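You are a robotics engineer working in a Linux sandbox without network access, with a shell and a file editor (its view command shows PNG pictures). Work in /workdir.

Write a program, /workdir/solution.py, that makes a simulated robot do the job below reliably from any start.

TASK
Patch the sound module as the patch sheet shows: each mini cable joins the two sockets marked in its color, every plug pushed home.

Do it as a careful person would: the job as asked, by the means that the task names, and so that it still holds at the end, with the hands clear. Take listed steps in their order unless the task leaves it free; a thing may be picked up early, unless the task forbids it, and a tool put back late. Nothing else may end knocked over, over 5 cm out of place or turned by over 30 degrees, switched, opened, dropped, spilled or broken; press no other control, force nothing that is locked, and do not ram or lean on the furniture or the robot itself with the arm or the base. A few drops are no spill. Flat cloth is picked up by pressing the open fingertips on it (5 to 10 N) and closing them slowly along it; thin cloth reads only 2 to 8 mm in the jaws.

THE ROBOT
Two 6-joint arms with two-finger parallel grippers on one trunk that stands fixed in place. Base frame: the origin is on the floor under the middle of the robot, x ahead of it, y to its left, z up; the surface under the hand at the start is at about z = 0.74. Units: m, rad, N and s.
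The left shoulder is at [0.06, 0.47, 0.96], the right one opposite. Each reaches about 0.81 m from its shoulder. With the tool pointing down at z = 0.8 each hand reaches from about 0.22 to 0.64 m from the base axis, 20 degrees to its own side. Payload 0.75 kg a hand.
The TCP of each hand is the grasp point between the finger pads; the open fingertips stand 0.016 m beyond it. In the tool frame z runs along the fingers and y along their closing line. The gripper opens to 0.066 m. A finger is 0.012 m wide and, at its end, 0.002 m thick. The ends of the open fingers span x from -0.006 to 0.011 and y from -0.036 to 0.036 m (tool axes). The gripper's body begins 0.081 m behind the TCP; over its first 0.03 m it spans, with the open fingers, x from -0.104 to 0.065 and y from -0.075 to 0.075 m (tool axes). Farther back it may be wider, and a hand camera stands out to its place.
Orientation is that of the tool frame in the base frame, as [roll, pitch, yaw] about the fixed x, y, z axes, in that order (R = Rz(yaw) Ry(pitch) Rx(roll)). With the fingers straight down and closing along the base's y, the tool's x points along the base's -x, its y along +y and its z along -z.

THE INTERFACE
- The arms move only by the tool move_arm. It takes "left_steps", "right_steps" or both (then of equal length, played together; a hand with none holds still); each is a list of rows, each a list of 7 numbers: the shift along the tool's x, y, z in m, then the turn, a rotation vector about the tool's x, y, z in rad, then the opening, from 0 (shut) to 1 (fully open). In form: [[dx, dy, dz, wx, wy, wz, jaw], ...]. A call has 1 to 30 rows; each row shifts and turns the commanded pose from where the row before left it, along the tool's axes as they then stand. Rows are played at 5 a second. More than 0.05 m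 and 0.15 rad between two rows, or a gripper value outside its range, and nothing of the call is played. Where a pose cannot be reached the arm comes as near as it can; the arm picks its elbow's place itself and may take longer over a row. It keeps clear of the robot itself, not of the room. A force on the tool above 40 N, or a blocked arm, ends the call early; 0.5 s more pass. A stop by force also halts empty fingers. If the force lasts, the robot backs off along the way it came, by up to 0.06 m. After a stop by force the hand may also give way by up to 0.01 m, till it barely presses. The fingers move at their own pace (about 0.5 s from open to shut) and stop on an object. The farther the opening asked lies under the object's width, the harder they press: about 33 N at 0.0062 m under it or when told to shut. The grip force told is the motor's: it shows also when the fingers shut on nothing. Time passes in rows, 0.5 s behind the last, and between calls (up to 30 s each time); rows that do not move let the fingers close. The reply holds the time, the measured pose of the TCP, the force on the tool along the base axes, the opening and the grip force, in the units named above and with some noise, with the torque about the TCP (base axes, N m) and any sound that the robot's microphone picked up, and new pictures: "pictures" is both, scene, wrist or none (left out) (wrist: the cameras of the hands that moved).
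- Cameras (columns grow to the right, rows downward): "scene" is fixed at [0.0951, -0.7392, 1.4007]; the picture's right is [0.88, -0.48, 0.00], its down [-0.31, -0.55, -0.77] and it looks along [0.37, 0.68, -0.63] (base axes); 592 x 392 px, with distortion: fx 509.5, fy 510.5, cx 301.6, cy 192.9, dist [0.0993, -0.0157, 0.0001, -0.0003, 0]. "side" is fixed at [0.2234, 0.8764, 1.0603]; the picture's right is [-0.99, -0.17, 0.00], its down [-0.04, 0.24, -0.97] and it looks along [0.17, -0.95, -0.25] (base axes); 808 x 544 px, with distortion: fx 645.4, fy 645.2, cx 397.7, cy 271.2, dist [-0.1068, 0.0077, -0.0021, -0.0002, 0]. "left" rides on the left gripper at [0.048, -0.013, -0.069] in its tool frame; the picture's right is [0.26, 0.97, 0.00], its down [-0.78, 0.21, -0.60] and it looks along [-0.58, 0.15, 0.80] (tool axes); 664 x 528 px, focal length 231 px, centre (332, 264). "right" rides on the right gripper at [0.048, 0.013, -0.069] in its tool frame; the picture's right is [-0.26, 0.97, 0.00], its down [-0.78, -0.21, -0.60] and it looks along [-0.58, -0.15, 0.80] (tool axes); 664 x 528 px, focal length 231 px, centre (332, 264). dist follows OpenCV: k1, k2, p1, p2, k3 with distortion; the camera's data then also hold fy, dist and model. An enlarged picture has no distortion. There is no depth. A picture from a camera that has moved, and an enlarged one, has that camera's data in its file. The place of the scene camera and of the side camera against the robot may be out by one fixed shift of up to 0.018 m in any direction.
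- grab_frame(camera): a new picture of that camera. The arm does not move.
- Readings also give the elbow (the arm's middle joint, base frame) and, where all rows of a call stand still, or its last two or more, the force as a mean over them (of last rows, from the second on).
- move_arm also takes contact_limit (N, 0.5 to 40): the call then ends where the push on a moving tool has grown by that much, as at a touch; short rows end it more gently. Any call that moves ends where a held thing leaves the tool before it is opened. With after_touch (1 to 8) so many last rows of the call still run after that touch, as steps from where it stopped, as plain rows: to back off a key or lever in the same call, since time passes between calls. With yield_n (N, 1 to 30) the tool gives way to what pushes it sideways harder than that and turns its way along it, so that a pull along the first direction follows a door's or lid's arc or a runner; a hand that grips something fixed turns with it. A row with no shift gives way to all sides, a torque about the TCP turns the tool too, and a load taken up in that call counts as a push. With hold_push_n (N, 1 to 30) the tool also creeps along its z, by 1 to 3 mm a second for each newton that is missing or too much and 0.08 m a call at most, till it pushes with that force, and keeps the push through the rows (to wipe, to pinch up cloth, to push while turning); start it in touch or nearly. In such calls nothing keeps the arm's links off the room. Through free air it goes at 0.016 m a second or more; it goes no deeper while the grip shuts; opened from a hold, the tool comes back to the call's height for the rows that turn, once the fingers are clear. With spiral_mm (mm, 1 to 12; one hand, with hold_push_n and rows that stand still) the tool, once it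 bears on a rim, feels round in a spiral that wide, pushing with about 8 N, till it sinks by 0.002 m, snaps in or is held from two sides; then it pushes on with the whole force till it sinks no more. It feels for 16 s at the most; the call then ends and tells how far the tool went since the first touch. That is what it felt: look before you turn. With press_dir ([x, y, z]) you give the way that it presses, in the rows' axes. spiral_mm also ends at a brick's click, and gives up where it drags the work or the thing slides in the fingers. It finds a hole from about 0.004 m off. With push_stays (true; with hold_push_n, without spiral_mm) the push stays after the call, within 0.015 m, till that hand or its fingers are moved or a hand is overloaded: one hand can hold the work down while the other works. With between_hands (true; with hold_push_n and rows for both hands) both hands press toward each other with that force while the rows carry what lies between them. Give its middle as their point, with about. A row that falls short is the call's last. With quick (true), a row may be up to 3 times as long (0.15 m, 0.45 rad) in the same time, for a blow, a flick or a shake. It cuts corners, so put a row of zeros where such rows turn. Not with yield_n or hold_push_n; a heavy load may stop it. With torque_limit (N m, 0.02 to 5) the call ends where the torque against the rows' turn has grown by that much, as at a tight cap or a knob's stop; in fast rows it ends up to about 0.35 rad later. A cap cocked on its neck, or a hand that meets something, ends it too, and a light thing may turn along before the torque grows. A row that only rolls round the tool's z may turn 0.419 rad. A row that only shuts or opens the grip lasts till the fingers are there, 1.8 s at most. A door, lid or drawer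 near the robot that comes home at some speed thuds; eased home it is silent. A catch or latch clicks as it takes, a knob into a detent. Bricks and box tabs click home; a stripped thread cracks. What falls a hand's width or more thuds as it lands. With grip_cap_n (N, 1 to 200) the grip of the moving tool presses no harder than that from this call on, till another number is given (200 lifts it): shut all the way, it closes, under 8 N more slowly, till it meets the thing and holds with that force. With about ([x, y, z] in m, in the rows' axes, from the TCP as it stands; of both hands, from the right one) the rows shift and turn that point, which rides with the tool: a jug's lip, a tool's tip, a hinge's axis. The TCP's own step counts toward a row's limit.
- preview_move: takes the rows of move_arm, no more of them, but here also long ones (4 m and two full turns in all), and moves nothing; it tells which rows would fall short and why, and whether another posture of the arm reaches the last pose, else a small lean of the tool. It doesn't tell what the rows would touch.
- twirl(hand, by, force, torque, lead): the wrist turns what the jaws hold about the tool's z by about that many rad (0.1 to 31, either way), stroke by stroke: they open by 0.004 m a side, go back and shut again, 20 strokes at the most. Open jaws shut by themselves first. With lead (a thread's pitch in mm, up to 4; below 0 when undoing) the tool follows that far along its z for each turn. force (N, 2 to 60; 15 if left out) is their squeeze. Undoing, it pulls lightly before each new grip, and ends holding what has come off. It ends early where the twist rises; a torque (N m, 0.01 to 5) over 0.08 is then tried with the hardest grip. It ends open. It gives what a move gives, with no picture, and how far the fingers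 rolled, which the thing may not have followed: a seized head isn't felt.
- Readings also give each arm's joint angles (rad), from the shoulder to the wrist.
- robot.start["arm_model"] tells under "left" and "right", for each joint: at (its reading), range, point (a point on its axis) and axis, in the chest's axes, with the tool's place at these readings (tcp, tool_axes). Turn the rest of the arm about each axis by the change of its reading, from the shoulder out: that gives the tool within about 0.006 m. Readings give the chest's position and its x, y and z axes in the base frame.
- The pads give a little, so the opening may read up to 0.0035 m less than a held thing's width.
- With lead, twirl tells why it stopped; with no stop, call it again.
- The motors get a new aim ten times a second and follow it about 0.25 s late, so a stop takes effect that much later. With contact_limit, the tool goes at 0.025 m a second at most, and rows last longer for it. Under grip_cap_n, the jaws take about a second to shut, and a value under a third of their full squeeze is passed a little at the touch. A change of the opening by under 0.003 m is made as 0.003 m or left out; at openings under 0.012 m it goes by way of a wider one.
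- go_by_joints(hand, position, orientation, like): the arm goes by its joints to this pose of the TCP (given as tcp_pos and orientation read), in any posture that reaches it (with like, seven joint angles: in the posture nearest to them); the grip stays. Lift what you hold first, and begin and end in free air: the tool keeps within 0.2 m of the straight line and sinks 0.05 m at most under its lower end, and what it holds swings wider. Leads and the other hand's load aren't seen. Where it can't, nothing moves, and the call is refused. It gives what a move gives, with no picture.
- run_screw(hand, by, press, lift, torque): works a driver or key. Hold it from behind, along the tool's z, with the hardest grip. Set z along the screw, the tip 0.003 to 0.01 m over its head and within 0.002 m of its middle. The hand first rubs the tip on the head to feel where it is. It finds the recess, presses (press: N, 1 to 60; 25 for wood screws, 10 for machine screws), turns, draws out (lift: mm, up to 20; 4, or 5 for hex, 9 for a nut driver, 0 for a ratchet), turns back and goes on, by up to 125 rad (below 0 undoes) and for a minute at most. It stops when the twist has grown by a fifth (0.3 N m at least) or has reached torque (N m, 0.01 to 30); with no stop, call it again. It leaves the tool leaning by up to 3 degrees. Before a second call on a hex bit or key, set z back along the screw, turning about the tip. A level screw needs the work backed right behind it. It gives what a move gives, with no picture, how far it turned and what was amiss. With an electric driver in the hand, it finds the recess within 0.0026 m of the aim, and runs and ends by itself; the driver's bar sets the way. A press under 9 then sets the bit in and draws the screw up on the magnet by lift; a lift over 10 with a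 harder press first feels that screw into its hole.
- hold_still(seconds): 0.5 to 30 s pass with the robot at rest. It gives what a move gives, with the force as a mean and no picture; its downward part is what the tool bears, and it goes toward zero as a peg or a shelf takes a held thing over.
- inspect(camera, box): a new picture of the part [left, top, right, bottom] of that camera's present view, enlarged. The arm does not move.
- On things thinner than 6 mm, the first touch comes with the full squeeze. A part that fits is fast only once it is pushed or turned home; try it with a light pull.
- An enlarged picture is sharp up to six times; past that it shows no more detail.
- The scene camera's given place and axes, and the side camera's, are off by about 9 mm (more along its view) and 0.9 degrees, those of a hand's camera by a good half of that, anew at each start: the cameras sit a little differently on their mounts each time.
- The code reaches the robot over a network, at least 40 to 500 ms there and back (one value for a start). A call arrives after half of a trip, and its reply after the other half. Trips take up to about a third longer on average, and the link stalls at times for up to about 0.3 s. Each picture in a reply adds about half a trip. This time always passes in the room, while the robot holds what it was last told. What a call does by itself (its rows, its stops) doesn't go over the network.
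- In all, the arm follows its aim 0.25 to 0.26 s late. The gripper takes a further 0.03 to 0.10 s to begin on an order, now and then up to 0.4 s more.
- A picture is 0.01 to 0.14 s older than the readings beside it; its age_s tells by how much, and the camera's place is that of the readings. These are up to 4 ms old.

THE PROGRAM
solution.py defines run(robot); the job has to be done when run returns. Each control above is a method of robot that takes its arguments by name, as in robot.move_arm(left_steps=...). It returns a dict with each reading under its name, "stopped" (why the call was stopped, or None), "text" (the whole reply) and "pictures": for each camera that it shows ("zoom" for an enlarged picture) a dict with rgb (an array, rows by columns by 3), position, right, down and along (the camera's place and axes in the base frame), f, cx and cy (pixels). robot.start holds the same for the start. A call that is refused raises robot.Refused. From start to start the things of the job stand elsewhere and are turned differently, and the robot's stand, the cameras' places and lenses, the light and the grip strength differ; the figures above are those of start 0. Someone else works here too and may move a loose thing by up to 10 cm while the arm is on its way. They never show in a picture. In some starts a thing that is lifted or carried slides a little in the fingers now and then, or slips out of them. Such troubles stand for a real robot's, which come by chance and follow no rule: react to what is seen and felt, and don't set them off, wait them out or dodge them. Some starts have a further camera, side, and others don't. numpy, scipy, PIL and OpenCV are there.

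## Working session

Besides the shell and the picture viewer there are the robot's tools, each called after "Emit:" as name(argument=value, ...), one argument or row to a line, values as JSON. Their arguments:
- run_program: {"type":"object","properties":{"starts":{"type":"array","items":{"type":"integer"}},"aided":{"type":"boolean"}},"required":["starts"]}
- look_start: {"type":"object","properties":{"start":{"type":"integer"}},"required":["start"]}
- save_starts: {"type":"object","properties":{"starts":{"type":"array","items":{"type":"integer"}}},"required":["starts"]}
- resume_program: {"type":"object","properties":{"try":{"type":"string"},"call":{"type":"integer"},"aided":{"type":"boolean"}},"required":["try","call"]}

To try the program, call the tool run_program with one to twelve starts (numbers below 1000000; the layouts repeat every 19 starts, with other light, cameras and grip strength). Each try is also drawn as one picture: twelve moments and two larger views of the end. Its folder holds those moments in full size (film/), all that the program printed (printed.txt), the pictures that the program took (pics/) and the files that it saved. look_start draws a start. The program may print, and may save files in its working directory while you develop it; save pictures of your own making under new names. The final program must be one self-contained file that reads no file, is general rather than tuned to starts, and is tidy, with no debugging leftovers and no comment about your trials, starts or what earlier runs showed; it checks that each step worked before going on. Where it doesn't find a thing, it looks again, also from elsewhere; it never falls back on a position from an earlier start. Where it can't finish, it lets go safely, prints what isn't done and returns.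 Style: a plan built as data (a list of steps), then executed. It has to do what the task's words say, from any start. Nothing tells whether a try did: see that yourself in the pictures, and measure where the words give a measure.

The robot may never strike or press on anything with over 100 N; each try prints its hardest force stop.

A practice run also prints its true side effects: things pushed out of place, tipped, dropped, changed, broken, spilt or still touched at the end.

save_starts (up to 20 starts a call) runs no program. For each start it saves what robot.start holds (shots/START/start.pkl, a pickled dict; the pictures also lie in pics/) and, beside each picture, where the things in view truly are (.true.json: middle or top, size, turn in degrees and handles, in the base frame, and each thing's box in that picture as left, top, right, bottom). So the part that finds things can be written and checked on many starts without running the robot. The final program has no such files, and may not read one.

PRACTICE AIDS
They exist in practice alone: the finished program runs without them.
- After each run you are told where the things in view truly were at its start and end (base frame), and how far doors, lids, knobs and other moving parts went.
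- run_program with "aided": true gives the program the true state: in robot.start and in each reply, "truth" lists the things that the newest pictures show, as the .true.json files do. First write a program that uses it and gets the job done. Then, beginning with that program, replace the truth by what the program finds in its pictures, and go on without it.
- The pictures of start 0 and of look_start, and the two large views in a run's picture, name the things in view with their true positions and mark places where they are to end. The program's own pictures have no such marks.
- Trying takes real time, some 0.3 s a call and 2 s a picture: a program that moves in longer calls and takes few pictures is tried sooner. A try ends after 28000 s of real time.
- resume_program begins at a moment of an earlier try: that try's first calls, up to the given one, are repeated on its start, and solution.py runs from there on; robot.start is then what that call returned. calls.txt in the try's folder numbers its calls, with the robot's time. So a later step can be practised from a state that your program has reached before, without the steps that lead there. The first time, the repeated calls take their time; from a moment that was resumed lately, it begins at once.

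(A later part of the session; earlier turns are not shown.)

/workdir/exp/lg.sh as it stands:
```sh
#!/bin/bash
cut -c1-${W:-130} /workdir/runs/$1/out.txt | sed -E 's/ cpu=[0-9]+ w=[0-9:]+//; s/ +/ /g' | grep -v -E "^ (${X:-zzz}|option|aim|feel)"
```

Emit:
run_program(
  starts=[12,13,14,15,16,17,18,19,20,21,22,23],
)

```text
start 12: the program ran to its end; ended at 848 s after 609 calls; force stops 2, the hardest at 40 N; side effects: none; picture: runs/029_start12/film.png
truly, at the start (base frame, m): yellow mini cable middle [0.452, 0.273, 0.742]; yellow mini plug middle [0.356, 0.298, 0.745], turned -93.0 degrees; yellow mini plug middle [0.354, 0.26, 0.745], turned -93.0 degrees; green mini cable middle [0.566, 0.117, 0.742]; green mini plug middle [0.471, 0.143, 0.745], turned -94.0 degrees; green mini plug middle [0.468, 0.105, 0.745], turned -94.0 degrees; red mini cable middle [0.653, -0.38, 0.742]; red mini plug middle [0.555, -0.373, 0.745], turned -83.0 degrees; red mini plug middle [0.559, -0.411, 0.745], turned -83.0 degrees; purple mini cable middle [0.555, 0.244, 0.742]; purple mini plug middle [0.458, 0.22, 0.745], turned -65.0 degrees; purple mini plug middle [0.474, 0.185, 0.745], turned -65.0 degrees; blue mini cable middle [0.45, -0.31, 0.742]; blue mini plug middle [0.351, -0.295, 0.745], turned -87.0 degrees; blue mini plug middle [0.353, -0.333, 0.745], turned -87.0 degrees; orange mini cable middle [0.463, -0.421, 0.742]
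truly, at the end (base frame, m): yellow mini cable middle [0.55, -0.052, 0.819]; yellow mini plug middle [0.496, -0.122, 0.796], turned -88.0 degrees; yellow mini plug middle [0.513, 0.018, 0.796], turned -38.0 degrees; green mini cable middle [0.46, -0.061, 0.817]; green mini plug middle [0.508, -0.029, 0.796], turned -34.0 degrees; green mini plug middle [0.502, -0.076, 0.796], turned 163.0 degrees; red mini cable middle [0.653, -0.38, 0.742]; red mini plug middle [0.555, -0.373, 0.745], turned -83.0 degrees; red mini plug middle [0.559, -0.411, 0.745], turned -83.0 degrees; purple mini cable middle [0.52, -0.334, 0.746]; purple mini plug middle [0.436, -0.315, 0.746], turned -81.0 degrees; purple mini plug middle [0.445, -0.354, 0.746], turned -169.0 degrees; blue mini cable middle [0.45, -0.309, 0.742]; blue mini plug middle [0.351, -0.295, 0.746], turned -87.0 degrees; blue mini plug middle [0.353, -0.333, 0.746], turned -85.0 degrees; orange mini cable middle [0.463, -0.421, 0.742]

start 13: the program ran to its end; ended at 646 s after 606 calls; force stops 2, the hardest at 40 N; side effects: yellow mini a on the floor; yellow mini b on the floor; module was pushed out of place; green mini is still touched; picture: runs/029_start13/film.png
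truly, at the start (base frame, m): yellow mini cable middle [0.596, 0.455, 0.742]; yellow mini plug middle [0.498, 0.443, 0.745], turned -72.0 degrees; yellow mini plug middle [0.51, 0.407, 0.745], turned -72.0 degrees; green mini cable middle [0.473, 0.273, 0.742]; green mini plug middle [0.377, 0.3, 0.745], turned -94.0 degrees; green mini plug middle [0.374, 0.262, 0.745], turned -95.0 degrees; red mini cable middle [0.511, -0.224, 0.742]; red mini plug middle [0.413, -0.213, 0.745], turned -85.0 degrees; red mini plug middle [0.416, -0.251, 0.745], turned -85.0 degrees; purple mini cable middle [0.604, 0.355, 0.742]; purple mini plug middle [0.505, 0.366, 0.745], turned -85.0 degrees; purple mini plug middle [0.509, 0.328, 0.745], turned -85.0 degrees; blue mini cable middle [0.56, -0.156, 0.742]; blue mini plug middle [0.461, -0.142, 0.745], turned -87.0 degrees; blue mini plug middle [0.463, -0.18, 0.745], turned -87.0 degrees; orange mini cable middle [0.553, -0.351, 0.742]
truly, at the end (base frame, m): yellow mini cable middle [0.628, 0.583, 0.005]; yellow mini plug middle [0.639, 0.483, 0.006], turned 171.0 degrees; yellow mini plug middle [0.61, 0.49, 0.006], turned -175.0 degrees; green mini cable middle [0.289, 0.238, 1.179]; green mini plug middle [0.294, 0.253, 1.091], turned -120.0 degrees; green mini plug middle [0.285, 0.235, 1.077], turned -103.0 degrees; red mini cable middle [0.511, -0.224, 0.742]; red mini plug middle [0.413, -0.213, 0.745], turned -85.0 degrees; red mini plug middle [0.416, -0.251, 0.745], turned -85.0 degrees; purple mini cable middle [0.618, 0.427, 0.742]; purple mini plug middle [0.524, 0.45, 0.745], turned -95.0 degrees; purple mini plug middle [0.522, 0.438, 0.745], turned -100.0 degrees; blue mini cable middle [0.56, -0.156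, 0.742]; blue mini plug middle [0.461, -0.142, 0.745], turned -87.0 degrees; blue mini plug middle [0.463, -0.18, 0.745], turned -87.0 degrees; orange mini cable middle [0.553, -0.351, 0.742]

start 14: the program ran to its end; ended at 751 s after 477 calls; force stops 0; side effects: none; picture: runs/029_start14/film.png
truly, at the start (base frame, m): yellow mini cable middle [0.628, 0.35, 0.742]; yellow mini plug middle [0.531, 0.331, 0.745], turned -68.0 degrees; yellow mini plug middle [0.545, 0.296, 0.745], turned -68.0 degrees; green mini cable middle [0.576, 0.158, 0.742]; green mini plug middle [0.488, 0.178, 0.745], turned -102.0 degrees; green mini plug middle [0.48, 0.141, 0.745], turned -102.0 degrees; red mini cable middle [0.466, -0.341, 0.742]; red mini plug middle [0.371, -0.312, 0.745], turned -96.0 degrees; red mini plug middle [0.367, -0.35, 0.745], turned -96.0 degrees; purple mini cable middle [0.492, 0.208, 0.742]; purple mini plug middle [0.395, 0.212, 0.745], turned -87.0 degrees; purple mini plug middle [0.397, 0.174, 0.745], turned -87.0 degrees; blue mini cable middle [0.557, -0.292, 0.742]; blue mini plug middle [0.461, -0.265, 0.745], turned -94.0 degrees; blue mini plug middle [0.458, -0.303, 0.745], turned -94.0 degrees; orange mini cable middle [0.602, -0.458, 0.742]
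truly, at the end (base frame, m): yellow mini cable middle [0.485, -0.289, 0.745]; yellow mini plug middle [0.381, -0.23, 0.746], turned -110.0 degrees; yellow mini plug middle [0.428, -0.31, 0.746], turned -160.0 degrees; green mini cable middle [0.52, -0.011, 0.811]; green mini plug middle [0.479, -0.033, 0.796], turned -94.0 degrees; green mini plug middle [0.478, 0.014, 0.796], turned -42.0 degrees; red mini cable middle [0.547, 0.175, 0.745]; red mini plug middle [0.489, 0.238, 0.746], turned -71.0 degrees; red mini plug middle [0.465, 0.211, 0.748], turned -139.0 degrees; purple mini cable middle [0.492, 0.208, 0.742]; purple mini plug middle [0.393, 0.213, 0.746], turned -85.0 degrees; purple mini plug middle [0.398, 0.174, 0.746], turned -90.0 degrees; blue mini cable middle [0.557, -0.292, 0.742]; blue mini plug middle [0.461, -0.265, 0.746], turned -94.0 degrees; blue mini plug middle [0.458, -0.303, 0.746], turned -95.0 degrees; orange mini cable middle [0.602, -0.458, 0.742]

start 15: the program ran to its end; ended at 791 s after 617 calls; force stops 0; side effects: none; picture: runs/029_start15/film.png
truly, at the start (base frame, m): yellow mini cable middle [0.4, 0.426, 0.742]; yellow mini plug middle [0.301, 0.432, 0.745], turned -82.0 degrees; yellow mini plug middle [0.306, 0.395, 0.745], turned -82.0 degrees; green mini cable middle [0.488, 0.258, 0.742]; green mini plug middle [0.421, 0.29, 0.745], turned -127.0 degrees; green mini plug middle [0.398, 0.26, 0.745], turned -127.0 degrees; red mini cable middle [0.54, -0.212, 0.743]; red mini plug middle [0.442, -0.207, 0.746], turned -82.0 degrees; red mini plug middle [0.446, -0.245, 0.745], turned -82.0 degrees; purple mini cable middle [0.411, 0.324, 0.742]; purple mini plug middle [0.318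, 0.349, 0.745], turned -100.0 degrees; purple mini plug middle [0.311, 0.312, 0.745], turned -100.0 degrees; blue mini cable middle [0.414, -0.196, 0.742]; blue mini plug middle [0.321, -0.162, 0.745], turned -99.0 degrees; blue mini plug middle [0.315, -0.199, 0.745], turned -99.0 degrees; orange mini cable middle [0.352, -0.328, 0.742]
truly, at the end (base frame, m): yellow mini cable middle [0.324, 0.154, 0.823]; yellow mini plug middle [0.322, 0.229, 0.796], turned -14.0 degrees; yellow mini plug middle [0.315, 0.088, 0.796], turned -28.0 degrees; green mini cable middle [0.342, 0.123, 0.819]; green mini plug middle [0.317, 0.135, 0.797], turned 111.0 degrees; green mini plug middle [0.32, 0.182, 0.796], turned 122.0 degrees; red mini cable middle [0.223, -0.166, 0.692]; red mini plug middle [0.241, -0.174, 0.751], turned 102.0 degrees; red mini plug middle [0.2, -0.146, 0.559], turned 159.0 degrees; purple mini cable middle [0.411, 0.315, 0.742]; purple mini plug middle [0.319, 0.349, 0.746], turned -105.0 degrees; purple mini plug middle [0.312, 0.311, 0.746], turned -105.0 degrees; blue mini cable middle [0.415, -0.194, 0.743]; blue mini plug middle [0.321, -0.161, 0.746], turned -99.0 degrees; blue mini plug middle [0.315, -0.199, 0.746], turned -98.0 degrees; orange mini cable middle [0.352, -0.328, 0.742]

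start 16: the program ran to its end; ended at 853 s after 559 calls; force stops 0; side effects: none; picture: runs/029_start16/film.png
truly, at the start (base frame, m): yellow mini cable middle [0.557, 0.347, 0.744]; yellow mini plug middle [0.46, 0.383, 0.746], turned -103.0 degrees; yellow mini plug middle [0.462, 0.345, 0.746], turned -101.0 degrees; green mini cable middle [0.427, 0.222, 0.742]; green mini plug middle [0.334, 0.259, 0.745], turned -97.0 degrees; green mini plug middle [0.33, 0.222, 0.745], turned -97.0 degrees; red mini cable middle [0.58, -0.282, 0.744]; red mini plug middle [0.475, -0.288, 0.745], turned -80.0 degrees; red mini plug middle [0.496, -0.324, 0.745], turned -79.0 degrees; purple mini cable middle [0.517, 0.294, 0.742]; purple mini plug middle [0.42, 0.287, 0.745], turned -75.0 degrees; purple mini plug middle [0.426, 0.253, 0.745], turned -74.0 degrees; blue mini cable middle [0.574, -0.246, 0.742]; blue mini plug middle [0.486, -0.208, 0.745], turned -101.0 degrees; blue mini plug middle [0.472, -0.242, 0.745], turned -103.0 degrees; orange mini cable middle [0.41, -0.327, 0.742]
truly, at the end (base frame, m): yellow mini cable middle [0.465, 0.042, 0.886]; yellow mini plug middle [0.476, 0.111, 0.796], turned -52.0 degrees; yellow mini plug middle [0.473, -0.029, 0.798], turned 148.0 degrees; green mini cable middle [0.52, 0.054, 0.864]; green mini plug middle [0.475, 0.065, 0.796], turned -93.0 degrees; green mini plug middle [0.474, 0.017, 0.796], turned -96.0 degrees; red mini cable middle [0.484, -0.069, 0.815]; red mini plug middle [0.516, -0.077, 0.796], turned -115.0 degrees; red mini plug middle [0.428, -0.028, 0.796], turned -9.0 degrees; purple mini cable middle [0.423, -0.241, 0.759]; purple mini plug middle [0.516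, -0.238, 0.748], turned -42.0 degrees; purple mini plug middle [0.457, -0.29, 0.746], turned 140.0 degrees; blue mini cable middle [0.574, -0.247, 0.742]; blue mini plug middle [0.486, -0.208, 0.745], turned -101.0 degrees; blue mini plug middle [0.472, -0.242, 0.746], turned -102.0 degrees; orange mini cable middle [0.41, -0.326, 0.742]

start 17: the program ran to its end; ended at 553 s after 437 calls; force stops 2, the hardest at 40 N; side effects: none; picture: runs/029_start17/film.png
truly, at the start (base frame, m): yellow mini cable middle [0.475, 0.471, 0.742]; yellow mini plug middle [0.378, 0.489, 0.745], turned -89.0 degrees; yellow mini plug middle [0.378, 0.451, 0.745], turned -89.0 degrees; green mini cable middle [0.386, 0.322, 0.742]; green mini plug middle [0.289, 0.341, 0.745], turned -89.0 degrees; green mini plug middle [0.29, 0.303, 0.745], turned -89.0 degrees; red mini cable middle [0.441, -0.199, 0.742]; red mini plug middle [0.344, -0.18, 0.745], turned -90.0 degrees; red mini plug middle [0.344, -0.218, 0.745], turned -90.0 degrees; purple mini cable middle [0.381, 0.384, 0.742]; purple mini plug middle [0.287, 0.416, 0.745], turned -98.0 degrees; purple mini plug middle [0.282, 0.378, 0.745], turned -98.0 degrees; blue mini cable middle [0.434, -0.076, 0.742]; blue mini plug middle [0.335, -0.1, 0.745], turned -55.0 degrees; blue mini plug middle [0.357, -0.131, 0.745], turned -55.0 degrees; orange mini cable middle [0.446, -0.283, 0.742]
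truly, at the end (base frame, m): yellow mini cable middle [0.288, -0.197, 0.746]; yellow mini plug middle [0.39, -0.206, 0.746], turned 61.0 degrees; yellow mini plug middle [0.313, -0.101, 0.748], turned 157.0 degrees; green mini cable middle [0.404, 0.185, 0.83]; green mini plug middle [0.321, 0.164, 0.791], turned 51.0 degrees; green mini plug middle [0.381, 0.117, 0.797], turned -64.0 degrees; red mini cable middle [0.441, -0.197, 0.743]; red mini plug middle [0.343, -0.175, 0.746], turned -92.0 degrees; red mini plug middle [0.344, -0.217, 0.746], turned -90.0 degrees; purple mini cable middle [0.381, 0.384, 0.742]; purple mini plug middle [0.287, 0.416, 0.745], turned -98.0 degrees; purple mini plug middle [0.282, 0.378, 0.746], turned -98.0 degrees; blue mini cable middle [0.433, -0.077, 0.742]; blue mini plug middle [0.336, -0.104, 0.746], turned -54.0 degrees; blue mini plug middle [0.357, -0.131, 0.745], turned -55.0 degrees; orange mini cable middle [0.446, -0.283, 0.742]

start 18: the program ran to its end; ended at 585 s after 466 calls; force stops 1, the hardest at 40 N; side effects: yellow mini is still touched; picture: runs/029_start18/film.png
truly, at the start (base frame, m): yellow mini cable middle [0.45, 0.267, 0.742]; yellow mini plug middle [0.355, 0.238, 0.745], turned -62.0 degrees; yellow mini plug middle [0.373, 0.204, 0.745], turned -62.0 degrees; green mini cable middle [0.593, 0.167, 0.744]; green mini plug middle [0.525, 0.203, 0.745], turned -99.0 degrees; green mini plug middle [0.519, 0.165, 0.745], turned -99.0 degrees; red mini cable middle [0.612, -0.326, 0.742]; red mini plug middle [0.514, -0.335, 0.745], turned -74.0 degrees; red mini plug middle [0.524, -0.371, 0.745], turned -74.0 degrees; purple mini cable middle [0.549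, 0.248, 0.743]; purple mini plug middle [0.451, 0.26, 0.746], turned -86.0 degrees; purple mini plug middle [0.453, 0.222, 0.745], turned -85.0 degrees; blue mini cable middle [0.521, -0.229, 0.742]; blue mini plug middle [0.423, -0.252, 0.745], turned -57.0 degrees; blue mini plug middle [0.443, -0.283, 0.745], turned -57.0 degrees; orange mini cable middle [0.476, -0.478, 0.742]
truly, at the end (base frame, m): yellow mini cable middle [0.287, 0.242, 1.18]; yellow mini plug middle [0.285, 0.263, 1.092], turned -64.0 degrees; yellow mini plug middle [0.282, 0.229, 1.076], turned -110.0 degrees; green mini cable middle [0.52, -0.002, 0.857]; green mini plug middle [0.474, 0.024, 0.796], turned -154.0 degrees; green mini plug middle [0.471, -0.023, 0.796], turned -59.0 degrees; red mini cable middle [0.563, 0.217, 0.746]; red mini plug middle [0.508, 0.257, 0.749], turned -38.0 degrees; red mini plug middle [0.465, 0.229, 0.748], turned -115.0 degrees; purple mini cable middle [0.501, 0.274, 0.743]; purple mini plug middle [0.423, 0.214, 0.746], turned -41.0 degrees; purple mini plug middle [0.443, 0.194, 0.746], turned -46.0 degrees; blue mini cable middle [0.521, -0.229, 0.742]; blue mini plug middle [0.423, -0.252, 0.745], turned -57.0 degrees; blue mini plug middle [0.443, -0.283, 0.745], turned -57.0 degrees; orange mini cable middle [0.476, -0.478, 0.742]

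start 19: the program ran to its end; ended at 953 s after 728 calls; force stops 1, the hardest at 40 N; side effects: blue mini b is still touched; blue mini is still touched; picture: runs/029_start19/film.png
truly, at the start (base frame, m): yellow mini cable middle [0.493, 0.395, 0.742]; yellow mini plug middle [0.394, 0.391, 0.745], turned -76.0 degrees; yellow mini plug middle [0.403, 0.354, 0.745], turned -76.0 degrees; green mini cable middle [0.554, 0.212, 0.742]; green mini plug middle [0.501, 0.23, 0.745], turned -100.0 degrees; green mini plug middle [0.494, 0.192, 0.745], turned -100.0 degrees; red mini cable middle [0.402, -0.258, 0.747]; red mini plug middle [0.305, -0.271, 0.745], turned -70.0 degrees; red mini plug middle [0.318, -0.306, 0.745], turned -70.0 degrees; purple mini cable middle [0.44, 0.289, 0.742]; purple mini plug middle [0.345, 0.263, 0.745], turned -64.0 degrees; purple mini plug middle [0.361, 0.229, 0.745], turned -64.0 degrees; blue mini cable middle [0.491, -0.252, 0.742]; blue mini plug middle [0.406, -0.2, 0.745], turned -110.0 degrees; blue mini plug middle [0.393, -0.236, 0.745], turned -110.0 degrees; orange mini cable middle [0.488, -0.416, 0.742]
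truly, at the end (base frame, m): yellow mini cable middle [0.43, 0.068, 0.847]; yellow mini plug middle [0.454, 0.117, 0.796], turned 83.0 degrees; yellow mini plug middle [0.463, -0.024, 0.796], turned -95.0 degrees; green mini cable middle [0.504, 0.038, 0.811]; green mini plug middle [0.457, 0.07, 0.796], turned 176.0 degrees; green mini plug middle [0.46, 0.023, 0.796], turned -77.0 degrees; red mini cable middle [0.448, -0.086, 0.815]; red mini plug middle [0.512, -0.068, 0.796], turned -94.0 degrees; red mini plug middle [0.419, -0.027, 0.796], turned -145.0 degrees; purple mini cable middle [0.457, 0.023, 0.874]; purple mini plug middle [0.412, 0.067, 0.796], turned -45.0 degrees; purple mini plug middle [0.467, -0.071, 0.796], turned -29.0 degrees; blue mini cable middle [0.476, -0.138, 1.204]; blue mini plug middle [0.447, -0.119, 1.105], turned -65.0 degrees; blue mini plug middle [0.52, -0.155, 1.114], turned -125.0 degrees; orange mini cable middle [0.488, -0.416, 0.742]

start 20: the program ran to its end; ended at 951 s after 721 calls; force stops 0; side effects: blue mini b is still touched; picture: runs/029_start20/film.png
truly, at the start (base frame, m): yellow mini cable middle [0.414, 0.289, 0.742]; yellow mini plug middle [0.315, 0.285, 0.745], turned -77.0 degrees; yellow mini plug middle [0.324, 0.248, 0.745], turned -77.0 degrees; green mini cable middle [0.445, 0.129, 0.744]; green mini plug middle [0.347, 0.141, 0.746], turned -87.0 degrees; green mini plug middle [0.35, 0.103, 0.745], turned -86.0 degrees; red mini cable middle [0.502, -0.425, 0.742]; red mini plug middle [0.422, -0.367, 0.745], turned -115.0 degrees; red mini plug middle [0.406, -0.401, 0.745], turned -115.0 degrees; purple mini cable middle [0.368, 0.151, 0.742]; purple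 mini plug middle [0.272, 0.175, 0.745], turned -92.0 degrees; purple mini plug middle [0.27, 0.137, 0.745], turned -92.0 degrees; blue mini cable middle [0.414, -0.298, 0.742]; blue mini plug middle [0.317, -0.317, 0.745], turned -68.0 degrees; blue mini plug middle [0.331, -0.352, 0.745], turned -68.0 degrees; orange mini cable middle [0.38, -0.383, 0.746]
truly, at the end (base frame, m): yellow mini cable middle [0.429, -0.045, 0.844]; yellow mini plug middle [0.37, 0.026, 0.796], turned -35.0 degrees; yellow mini plug middle [0.382, -0.114, 0.796], turned -156.0 degrees; green mini cable middle [0.373, -0.063, 0.818]; green mini plug middle [0.378, -0.067, 0.796], turned -34.0 degrees; green mini plug middle [0.374, -0.02, 0.796], turned 5.0 degrees; red mini cable middle [0.502, -0.425, 0.742]; red mini plug middle [0.422, -0.367, 0.745], turned -115.0 degrees; red mini plug middle [0.406, -0.401, 0.745], turned -115.0 degrees; purple mini cable middle [0.387, -0.068, 0.873]; purple mini plug middle [0.329, -0.024, 0.796], turned -44.0 degrees; purple mini plug middle [0.386, -0.161, 0.796], turned -100.0 degrees; blue mini cable middle [0.291, 0.01, 1.189]; blue mini plug middle [0.288, 0.018, 1.026], turned 127.0 degrees; blue mini plug middle [0.316, 0.023, 1.295], turned 157.0 degrees; orange mini cable middle [0.38, -0.383, 0.746]

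start 21: the program ran to its end; ended at 953 s after 653 calls; force stops 2, the hardest at 40 N; side effects: purple mini a is still touched; picture: runs/029_start21/film.png
truly, at the start (base frame, m): yellow mini cable middle [0.45, 0.451, 0.742]; yellow mini plug middle [0.351, 0.452, 0.745], turned -79.0 degrees; yellow mini plug middle [0.358, 0.415, 0.745], turned -79.0 degrees; green mini cable middle [0.405, 0.241, 0.742]; green mini plug middle [0.311, 0.273, 0.745], turned -98.0 degrees; green mini plug middle [0.306, 0.235, 0.745], turned -98.0 degrees; red mini cable middle [0.508, -0.262, 0.743]; red mini plug middle [0.418, -0.223, 0.745], turned -103.0 degrees; red mini plug middle [0.409, -0.259, 0.746], turned -100.0 degrees; purple mini cable middle [0.387, 0.347, 0.742]; purple mini plug middle [0.287, 0.347, 0.745], turned -79.0 degrees; purple mini plug middle [0.295, 0.31, 0.745], turned -79.0 degrees; blue mini cable middle [0.407, -0.263, 0.745]; blue mini plug middle [0.338, -0.189, 0.745], turned -129.0 degrees; blue mini plug middle [0.32, -0.221, 0.745], turned -125.0 degrees; orange mini cable middle [0.403, -0.307, 0.742]
truly, at the end (base frame, m): yellow mini cable middle [0.41, 0.076, 0.815]; yellow mini plug middle [0.403, 0.164, 0.796], turned 96.0 degrees; yellow mini plug middle [0.403, 0.023, 0.796], turned 10.0 degrees; green mini cable middle [0.456, 0.101, 0.81]; green mini plug middle [0.403, 0.117, 0.796], turned -67.0 degrees; green mini plug middle [0.403, 0.07, 0.796], turned 165.0 degrees; red mini cable middle [0.39, -0.034, 0.814]; red mini plug middle [0.448, -0.024, 0.796], turned -81.0 degrees; red mini plug middle [0.358, 0.023, 0.796], turned -106.0 degrees; purple mini cable middle [0.418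, 0.214, 1.177]; purple mini plug middle [0.375, 0.23, 1.272], turned -123.0 degrees; purple mini plug middle [0.403, 0.227, 1.007], turned 31.0 degrees; blue mini cable middle [0.408, -0.262, 0.744]; blue mini plug middle [0.338, -0.189, 0.746], turned -129.0 degrees; blue mini plug middle [0.319, -0.221, 0.746], turned -123.0 degrees; orange mini cable middle [0.403, -0.307, 0.742]

start 22: the program ran to its end; ended at 436 s after 359 calls; force stops 1, the hardest at 40 N; side effects: none; picture: runs/029_start22/film.png
truly, at the start (base frame, m): yellow mini cable middle [0.457, 0.362, 0.742]; yellow mini plug middle [0.364, 0.398, 0.745], turned -100.0 degrees; yellow mini plug middle [0.357, 0.361, 0.745], turned -100.0 degrees; green mini cable middle [0.586, 0.23, 0.752]; green mini plug middle [0.511, 0.282, 0.745], turned -116.0 degrees; green mini plug middle [0.494, 0.246, 0.745], turned -116.0 degrees; red mini cable middle [0.561, -0.242, 0.744]; red mini plug middle [0.464, -0.222, 0.746], turned -94.0 degrees; red mini plug middle [0.465, -0.248, 0.746], turned -98.0 degrees; purple mini cable middle [0.535, 0.306, 0.743]; purple mini plug middle [0.446, 0.357, 0.746], turned -111.0 degrees; purple mini plug middle [0.439, 0.317, 0.745], turned -110.0 degrees; blue mini cable middle [0.484, -0.194, 0.742]; blue mini plug middle [0.391, -0.171, 0.745], turned -101.0 degrees; blue mini plug middle [0.384, -0.208, 0.745], turned -101.0 degrees; orange mini cable middle [0.482, -0.253, 0.742]
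truly, at the end (base frame, m): yellow mini cable middle [0.542, 0.103, 0.807]; yellow mini plug middle [0.5, 0.021, 0.796], turned -57.0 degrees; yellow mini plug middle [0.57, 0.175, 0.791], turned -95.0 degrees; green mini cable middle [0.543, 0.101, 0.814]; green mini plug middle [0.503, 0.068, 0.796], turned 91.0 degrees; green mini plug middle [0.505, 0.115, 0.796], turned -96.0 degrees; red mini cable middle [0.599, 0.329, 0.756]; red mini plug middle [0.541, 0.346, 0.746], turned -14.0 degrees; red mini plug middle [0.499, 0.298, 0.746], turned -83.0 degrees; purple mini cable middle [0.461, 0.39, 0.742]; purple mini plug middle [0.365, 0.361, 0.746], turned -62.0 degrees; purple mini plug middle [0.387, 0.323, 0.746], turned -59.0 degrees; blue mini cable middle [0.484, -0.194, 0.742]; blue mini plug middle [0.391, -0.171, 0.745], turned -101.0 degrees; blue mini plug middle [0.384, -0.208, 0.745], turned -101.0 degrees; orange mini cable middle [0.482, -0.253, 0.742]

start 23: the program ran to its end; ended at 951 s after 784 calls; force stops 0; side effects: blue mini a is still touched; blue mini b is still touched; picture: runs/029_start23/film.png
truly, at the start (base frame, m): yellow mini cable middle [0.385, 0.452, 0.742]; yellow mini plug middle [0.286, 0.449, 0.745], turned -77.0 degrees; yellow mini plug middle [0.294, 0.412, 0.745], turned -77.0 degrees; green mini cable middle [0.545, 0.264, 0.743]; green mini plug middle [0.457, 0.284, 0.746], turned -86.0 degrees; green mini plug middle [0.44, 0.246, 0.745], turned -89.0 degrees; red mini cable middle [0.363, -0.202, 0.742]; red mini plug middle [0.265, -0.205, 0.745], turned -77.0 degrees; red mini plug middle [0.273, -0.242, 0.745], turned -77.0 degrees; purple mini cable middle [0.554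, 0.314, 0.743]; purple mini plug middle [0.457, 0.353, 0.745], turned -101.0 degrees; purple mini plug middle [0.46, 0.311, 0.745], turned -104.0 degrees; blue mini cable middle [0.459, -0.165, 0.743]; blue mini plug middle [0.362, -0.15, 0.745], turned -89.0 degrees; blue mini plug middle [0.363, -0.188, 0.745], turned -89.0 degrees; orange mini cable middle [0.435, -0.279, 0.742]
truly, at the end (base frame, m): yellow mini cable middle [0.425, 0.066, 0.823]; yellow mini plug middle [0.394, 0.012, 0.796], turned 126.0 degrees; yellow mini plug middle [0.414, 0.152, 0.797], turned 46.0 degrees; green mini cable middle [0.364, 0.115, 0.818]; green mini plug middle [0.407, 0.106, 0.796], turned -123.0 degrees; green mini plug middle [0.401, 0.059, 0.796], turned 122.0 degrees; red mini cable middle [0.425, -0.02, 0.859]; red mini plug middle [0.35, 0.018, 0.796], turned -93.0 degrees; red mini plug middle [0.432, -0.041, 0.796], turned -91.0 degrees; purple mini cable middle [0.391, 0.023, 0.821]; purple mini plug middle [0.388, -0.034, 0.796], turned -142.0 degrees; purple mini plug middle [0.363, 0.112, 0.796], turned -37.0 degrees; blue mini cable middle [0.371, -0.083, 0.821]; blue mini plug middle [0.426, -0.088, 0.796], turned -153.0 degrees; blue mini plug middle [0.343, -0.026, 0.802], turned -40.0 degrees; orange mini cable middle [0.435, -0.279, 0.742]
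```

```bash
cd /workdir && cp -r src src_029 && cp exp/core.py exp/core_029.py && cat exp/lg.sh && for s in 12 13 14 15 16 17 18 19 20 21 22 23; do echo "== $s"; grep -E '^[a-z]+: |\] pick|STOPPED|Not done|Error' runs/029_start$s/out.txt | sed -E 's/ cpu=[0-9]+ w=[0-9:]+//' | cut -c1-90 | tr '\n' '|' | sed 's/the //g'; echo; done
```

```text
#!/bin/bash
cut -c1-${W:-130} /workdir/runs/$1/out.txt | sed -E 's/ cpu=[0-9]+ w=[0-9:]+//; s/ +/ /g' | grep -v -E "^ (${X:-zzz}|option|aim|feel)" 
== 12
[8 t=10] pick green|   STOPPED 13 stopped in row 2 (left hand): force on tool passed its limit at 40 N|green: a move ended early (stopped in row 2 (left hand): force on tool passed its |[15 t=28] pick green|green: left hand pushes green plug away|   STOPPED 91 stopped in row 14 (right hand): force on tool passed its limit at 40|green: a move ended early (stopped in row 14 (right hand): force on tool passed it|   STOPPED 125 stopped in row 4 (left hand): arm was blocked; commanded pose is no|green: a move ended early (stopped in row 4 (left hand): arm was blocked; commande|   STOPPED 131 stopped in row 8 (left hand): arm was blocked; commanded pose is no|green: a move ended early (stopped in row 8 (left hand): arm was blocked; commande|   STOPPED 136 stopped in row 10 (left hand): arm was blocked; commanded pose is n|green: a move ended early (stopped in row 10 (left hand): arm was blocked; command|green: left hand cannot go straight there|green: left hand cannot go straight there|[295 t=399] pick yellow|yellow: yellow plug is not where it was expected|yellow: right hand pushes yellow plug away|yellow: yellow plug is not where it was expected|[499 t=685] pick purple|   STOPPED 566 stopped in row 5 (left hand): arm was blocked; commanded pose is no|purple: a move ended early (stopped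 in row 5 (left hand): arm was blocked; command|   STOPPED 590 stopped in row 3 (left hand): arm was blocked; commanded pose is no|purple: left hand has met something|   STOPPED 596 stopped in row 5 (left hand): arm was blocked; commanded pose is no|purple: a move ended early (stopped in row 5 (left hand): arm was blocked; command|Not done: red cable is not patched.|Not done: purple cable is not patched.|Not done: blue cable is not patched.|Not done: orange cable is not patched.|
== 13
[8 t=8] pick green|green: green plug is not where it was expected|   STOPPED 112 stopped in row 12 (right hand): force on tool passed its limit at 4|green: a move ended early (stopped in row 12 (right hand): force on tool passed it|green: green plug did not find its socket|green: green plug did not find its socket|green: green plug did not find its socket|   STOPPED 465 stopped in row 5 (left hand): force on tool passed its limit at 40 |green: a move ended early (stopped in row 5 (left hand): force on tool passed its |[467 t=464] pick yellow|   STOPPED 469 stopped in row 4 (left hand): arm was blocked; commanded pose is no|yellow: a move ended early (stopped in row 4 (left hand): arm was blocked; command|   STOPPED 471 stopped in row 4 (left hand): arm was blocked (hand on something outsid|   STOPPED 473 stopped in row 4 (left hand): arm was blocked; commanded pose is no|[475 t=474] pick yellow|   STOPPED 477 stopped in row 3 (left hand): arm was blocked; commanded pose is no|yellow: a move ended early (stopped in row 3 (left hand): arm was blocked; command|[479 t=478] pick yellow|yellow: left hand did not get yellow plug alone|[492 t=492] pick yellow|yellow: left hand did not get yellow plug alone|[505 t=504] pick yellow|yellow: left hand did not get yellow plug alone|[518 t=518] pick yellow|yellow: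 no yellow plug was found within reach|[547 t=557] pick yellow|yellow: no yellow plug was found within reach|[576 t=600] pick yellow|yellow: no yellow plug was found within reach|Not done: yellow cable is not patched.|Not done: red cable is not patched.|Not done: purple cable is not patched.|Not done: blue cable is not patched.|Not done: orange cable is not patched.|
== 14
[8 t=10] pick green|green: green plug is not where it was expected|[155 t=238] pick yellow|yellow: left hand pushes yellow plug away|yellow: left hand pushes yellow plug away|yellow: yellow plug is not where it was expected|yellow: left hand cannot go straight there|yellow: left hand did not get yellow plug alone|yellow: yellow plug is not where it was expected|yellow: left hand cannot go straight there|yellow: yellow plug is not where it was expected|yellow: left hand pushes yellow plug away|   STOPPED 391 stopped in row 4 (left hand): arm was blocked; commanded pose is no|yellow: a move ended early (stopped in row 4 (left hand): arm was blocked; command|   STOPPED 396 stopped in row 12 (left hand): arm was blocked; commanded pose is n|yellow: a move ended early (stopped in row 12 (left hand): arm was blocked; comman|   STOPPED 401 stopped in row 11 (left hand): arm was blocked; commanded pose is n|yellow: a move ended early (stopped in row 11 (left hand): arm was blocked; comman|[413 t=638] pick red|   STOPPED 465 stopped in row 13 (right hand): arm was blocked; commanded pose is |red: a move ended early (stopped in row 13 (right hand): arm was blocked; commande|Not done: yellow cable is not patched.|Not done: red cable is not patched.|Not done: purple cable is not patched.|Not done: blue cable is not patched.|Not done: orange cable is not patched.|
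== 15
[8 t=9] pick green|green: green plug has shifted in left hand|   STOPPED 144 stopped in row 4 (right hand): arm was blocked; commanded pose is n|green: a move ended early (stopped in row 4 (right hand): arm was blocked; command|   STOPPED 148 stopped in row 5 (left hand): arm was blocked; commanded pose is no|green: a move ended early (stopped in row 5 (left hand): arm was blocked; commande|   STOPPED 155 stopped in row 4 (left hand): arm was blocked; commanded pose is no|   STOPPED 161 stopped in row 4 (left hand): arm was blocked; commanded pose is no|green: a move ended early (stopped in row 4 (left hand): arm was blocked; commande|   STOPPED 167 stopped in row 6 (left hand): arm was blocked; commanded pose is no|green: a move ended early (stopped in row 6 (left hand): arm was blocked; commande|green: cable's free plug was not seen|green: module has moved|[338 t=432] pick yellow|   STOPPED 403 stopped in row 11 (right hand): arm was blocked; commanded pose is |yellow: a move ended early (stopped in row 11 (right hand): arm was blocked; comma|   STOPPED 408 stopped in row 7 (right hand): arm was blocked; commanded pose is n|yellow: yellow cable slipped out of left hand|[475 t=599] pick red|red: red plug has shifted in right hand|   STOPPED 554 stopped in row 9 (left hand): arm was blocked; commanded pose is no|red: a move ended early (stopped in row 9 (left hand): arm was blocked; commanded |   STOPPED 560 stopped in row 5 (left hand): arm was blocked; commanded pose is no|red: a move ended early (stopped in row 5 (left hand): arm was blocked; commanded |   STOPPED 566 stopped in row 5 (left hand): arm was blocked; commanded pose is no|red: a move ended early (stopped in row 5 (left hand): arm was blocked; commanded |red: module has moved|Not done: red cable is not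 patched.|Not done: purple cable is not patched.|Not done: blue cable is not patched.|Not done: orange cable is not patched.|
== 16
[10 t=14] pick green|[132 t=204] pick yellow|yellow: left hand pushes yellow plug away|   STOPPED 218 stopped in row 4 (right hand): arm was blocked; commanded pose is n|yellow: a move ended early (stopped in row 4 (right hand): arm was blocked; comman|   STOPPED 223 stopped in row 15 (right hand): arm was blocked; commanded pose is |yellow: a move ended early (stopped in row 15 (right hand): arm was blocked; comma|[262 t=398] pick red|red: red plug is not where it was expected|red: red plug has shifted in right hand|[395 t=596] pick purple|   STOPPED 447 stopped in row 7 (left hand): arm was blocked; commanded pose is no|purple: a move ended early (stopped in row 7 (left hand): arm was blocked; command|   STOPPED 452 stopped in row 13 (left hand): arm was blocked; commanded pose is n|purple: a move ended early (stopped in row 13 (left hand): arm was blocked; comman|   STOPPED 457 stopped in row 13 (left hand): arm was blocked; commanded pose is n|purple: a move ended early (stopped in row 13 (left hand): arm was blocked; comman|   STOPPED 463 stopped in row 1 (left hand): arm was blocked; commanded pose is no|purple: purple plug is not where it was expected|purple: cable's free plug was not seen|   STOPPED 519 stopped in row 7 (left hand): arm was blocked; commanded pose is no|purple: a move ended early (stopped in row 7 (left hand): arm was blocked; command|   STOPPED 524 stopped in row 10 (left hand): arm was blocked; commanded pose is n|purple: a move ended early (stopped in row 10 (left hand): arm was blocked; comman|   STOPPED 538 stopped in row 2 (left hand): arm was blocked; commanded pose is no|purple: left hand has met something|   STOPPED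 547 stopped in row 5 (left hand): arm was blocked; commanded pose is no|purple: a move ended early (stopped in row 5 (left hand): arm was blocked; command|Not done: purple cable is not patched.|Not done: blue cable is not patched.|Not done: orange cable is not patched.|
== 17
[8 t=9] pick green|   STOPPED 64 stopped in row 9 (left hand): arm was blocked; commanded pose is now|green: a move ended early (stopped in row 9 (left hand): arm was blocked; commande|   STOPPED 69 stopped in row 14 (left hand): force on tool passed its limit at 40 |green: a move ended early (stopped in row 14 (left hand): force on tool passed its|green: green plug has left its socket|   STOPPED 121 stopped in row 4 (left hand): force on tool passed its limit at 40 |green: a move ended early (stopped in row 4 (left hand): force on tool passed its |green: green plug has shifted in left hand|green: green plug does not come out|green: green plug does not come out|   STOPPED 200 stopped in row 5 (right hand): arm was blocked; commanded pose is n|green: green plug does not come out|green: green plug does not come out|green: green plug does not come out|green: module has moved|green: green plug does not come out|[265 t=331] pick yellow|yellow: plugs sit badly in hands|yellow: left hand cannot reach middle|parking: left hand cannot go straight there|Not done: green cable is not patched.|Not done: yellow cable is not patched.|Not done: red cable is not patched.|Not done: purple cable is not patched.|Not done: blue cable is not patched.|Not done: orange cable is not patched.|
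== 18
[8 t=9] pick green|[89 t=115] pick yellow|yellow: plugs sit badly in hands|yellow: yellow plug is not where it was expected|yellow: left hand cannot go straight there|yellow: left hand pushes yellow plug away|yellow: yellow plug is not where it was expected|yellow: left hand cannot go straight there|yellow: left hand pushes yellow plug away|   STOPPED 347 stopped in row 7 (left hand): arm was blocked; commanded pose is no|yellow: a move ended early (stopped in row 7 (left hand): arm was blocked; command|   STOPPED 352 stopped in row 12 (left hand): arm was blocked; commanded pose is n|yellow: a move ended early (stopped in row 12 (left hand): arm was blocked; comman|   STOPPED 357 stopped in row 15 (left hand): arm was blocked (hand on other arm);|yellow: a move ended early (stopped in row 15 (left hand): arm was blocked (hand on th|   STOPPED 362 stopped in row 12 (right hand): held thing left tool; commanded|yellow: yellow cable slipped out of right hand|   STOPPED 388 stopped in row 13 (left hand): arm was blocked (hand on other arm);|yellow: a move ended early (stopped in row 13 (left hand): arm was blocked (hand on th|[400 t=493] pick red|   STOPPED 449 stopped in row 10 (left hand): force on tool passed its limit at 40|red: a move ended early (stopped in row 10 (left hand): force on tool passed its l|   STOPPED 454 stopped in row 18 (right hand): arm was blocked; commanded pose is |red: a move ended early (stopped in row 18 (right hand): arm was blocked; commande|Not done: yellow cable is not patched.|Not done: red cable is not patched.|Not done: purple cable is not patched.|Not done: blue cable is not patched.|Not done: orange cable is not patched.|
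== 19
[8 t=9] pick green|green: right hand pushes green plug away|green: green plug is not where it was expected|[145 t=190] pick yellow|yellow: left hand cannot go straight there|yellow: left hand pushes yellow plug away|yellow: yellow plug is not where it was expected|yellow: left hand cannot go straight there|[350 t=451] pick red|[443 t=574] pick purple|purple: purple plug is not where it was expected|purple: purple plug is not where it was expected|purple: purple plug is not where it was expected|[603 t=782] pick blue|blue: blue plug is not where it was expected|   STOPPED 705 stopped in row 4 (left hand): arm was blocked; commanded pose is no|blue: a move ended early (stopped in row 4 (left hand): arm was blocked; commanded|   STOPPED 710 stopped in row 19 (left hand): force on tool passed its limit at 40|blue: a move ended early (stopped in row 19 (left hand): force on tool passed its |   STOPPED 715 stopped in row 10 (right hand): arm was blocked; commanded pose is |blue: a move ended early (stopped in row 10 (right hand): arm was blocked; command|   STOPPED 720 stopped in row 8 (right hand): arm was blocked (hand on other arm);|blue: a move ended early (stopped in row 8 (right hand): arm was blocked (hand on |    if s.t > LIMIT: raise TimeoutError('dev limit')|TimeoutError: dev limit|
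== 20
[8 t=10] pick green|green: left hand pushes green plug away|[150 t=205] pick yellow|yellow: yellow plug is not where it was expected|yellow: left hand pushes yellow plug away|[302 t=409] pick purple|[388 t=525] pick blue|blue: blue plug is not where it was expected|blue: right hand cannot reach middle|blue: right hand cannot reach middle|blue: blue plug is not where it was expected|blue: cable's free plug was not seen|blue: blue plug is not where it was expected|blue: blue plug is not where it was expected|blue: right hand pushes blue plug away|blue: blue plug is not where it was expected|blue: left hand cannot go straight there|    if s.t > LIMIT: raise TimeoutError('dev limit')|TimeoutError: dev limit|
== 21
[8 t=10] pick green|green: left hand pushes green plug away|green: green plug has shifted in left hand|green: green plug is not where it was expected|   STOPPED 272 stopped in row 5 (left hand): force on tool passed its limit at 40 |[284 t=402] pick yellow|   STOPPED 334 stopped in row 25 (left hand): arm was blocked; commanded pose is n|yellow: a move ended early (stopped in row 25 (left hand): arm was blocked; comman|   STOPPED 342 stopped in row 4 (right hand): held thing left tool; commanded |yellow: yellow cable slipped out of right hand|   STOPPED 372 stopped in row 13 (left hand): force on tool passed its limit at 40|yellow: a move ended early (stopped in row 13 (left hand): force on tool passed it|yellow: yellow plug is not where it was expected|yellow: cable's free plug was not seen|[531 t=777] pick red|red: right hand cannot go straight there|[632 t=919] pick purple|    if s.t > LIMIT: raise TimeoutError('dev limit')|TimeoutError: dev limit|
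== 22
[8 t=9] pick green|[93 t=126] pick yellow|yellow: yellow plug has left its socket|yellow: there is no clear way for hands|yellow: there is no clear way for hands|yellow: there is no clear way for hands|yellow: there is no clear way for hands|yellow: there is no clear way for hands|yellow: there is no clear way for hands|yellow: there is no clear way for hands|yellow: there is no clear way for hands|yellow: there is no clear way for hands|yellow: there is no clear way for hands|yellow: there is no clear way for hands|[285 t=337] pick red|red: red plug is not where it was expected|   STOPPED 347 stopped in row 11 (left hand): force on tool passed its limit at 40|red: a move ended early (stopped in row 11 (left hand): force on tool passed its l|Not done: yellow cable is not patched.|Not done: red cable is not patched.|Not done: purple cable is not patched.|Not done: blue cable is not patched.|Not done: orange cable is not patched.|
== 23
[8 t=8] pick green|green: green plug has shifted in left hand|[151 t=205] pick yellow|yellow: left hand cannot go straight there|yellow: yellow plug is not where it was expected|[295 t=382] pick red|[401 t=505] pick purple|purple: purple plug is not where it was expected|purple: purple plug has shifted in right hand|purple: purple plug is not where it was expected|[613 t=758] pick blue|blue: blue plug is not where it was expected|blue: panel was lost from sight|blue: panel was lost from sight|blue: panel was lost from sight|blue: blue plug has left its socket|    if s.t > LIMIT: raise TimeoutError('dev limit')|TimeoutError: dev limit|
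```

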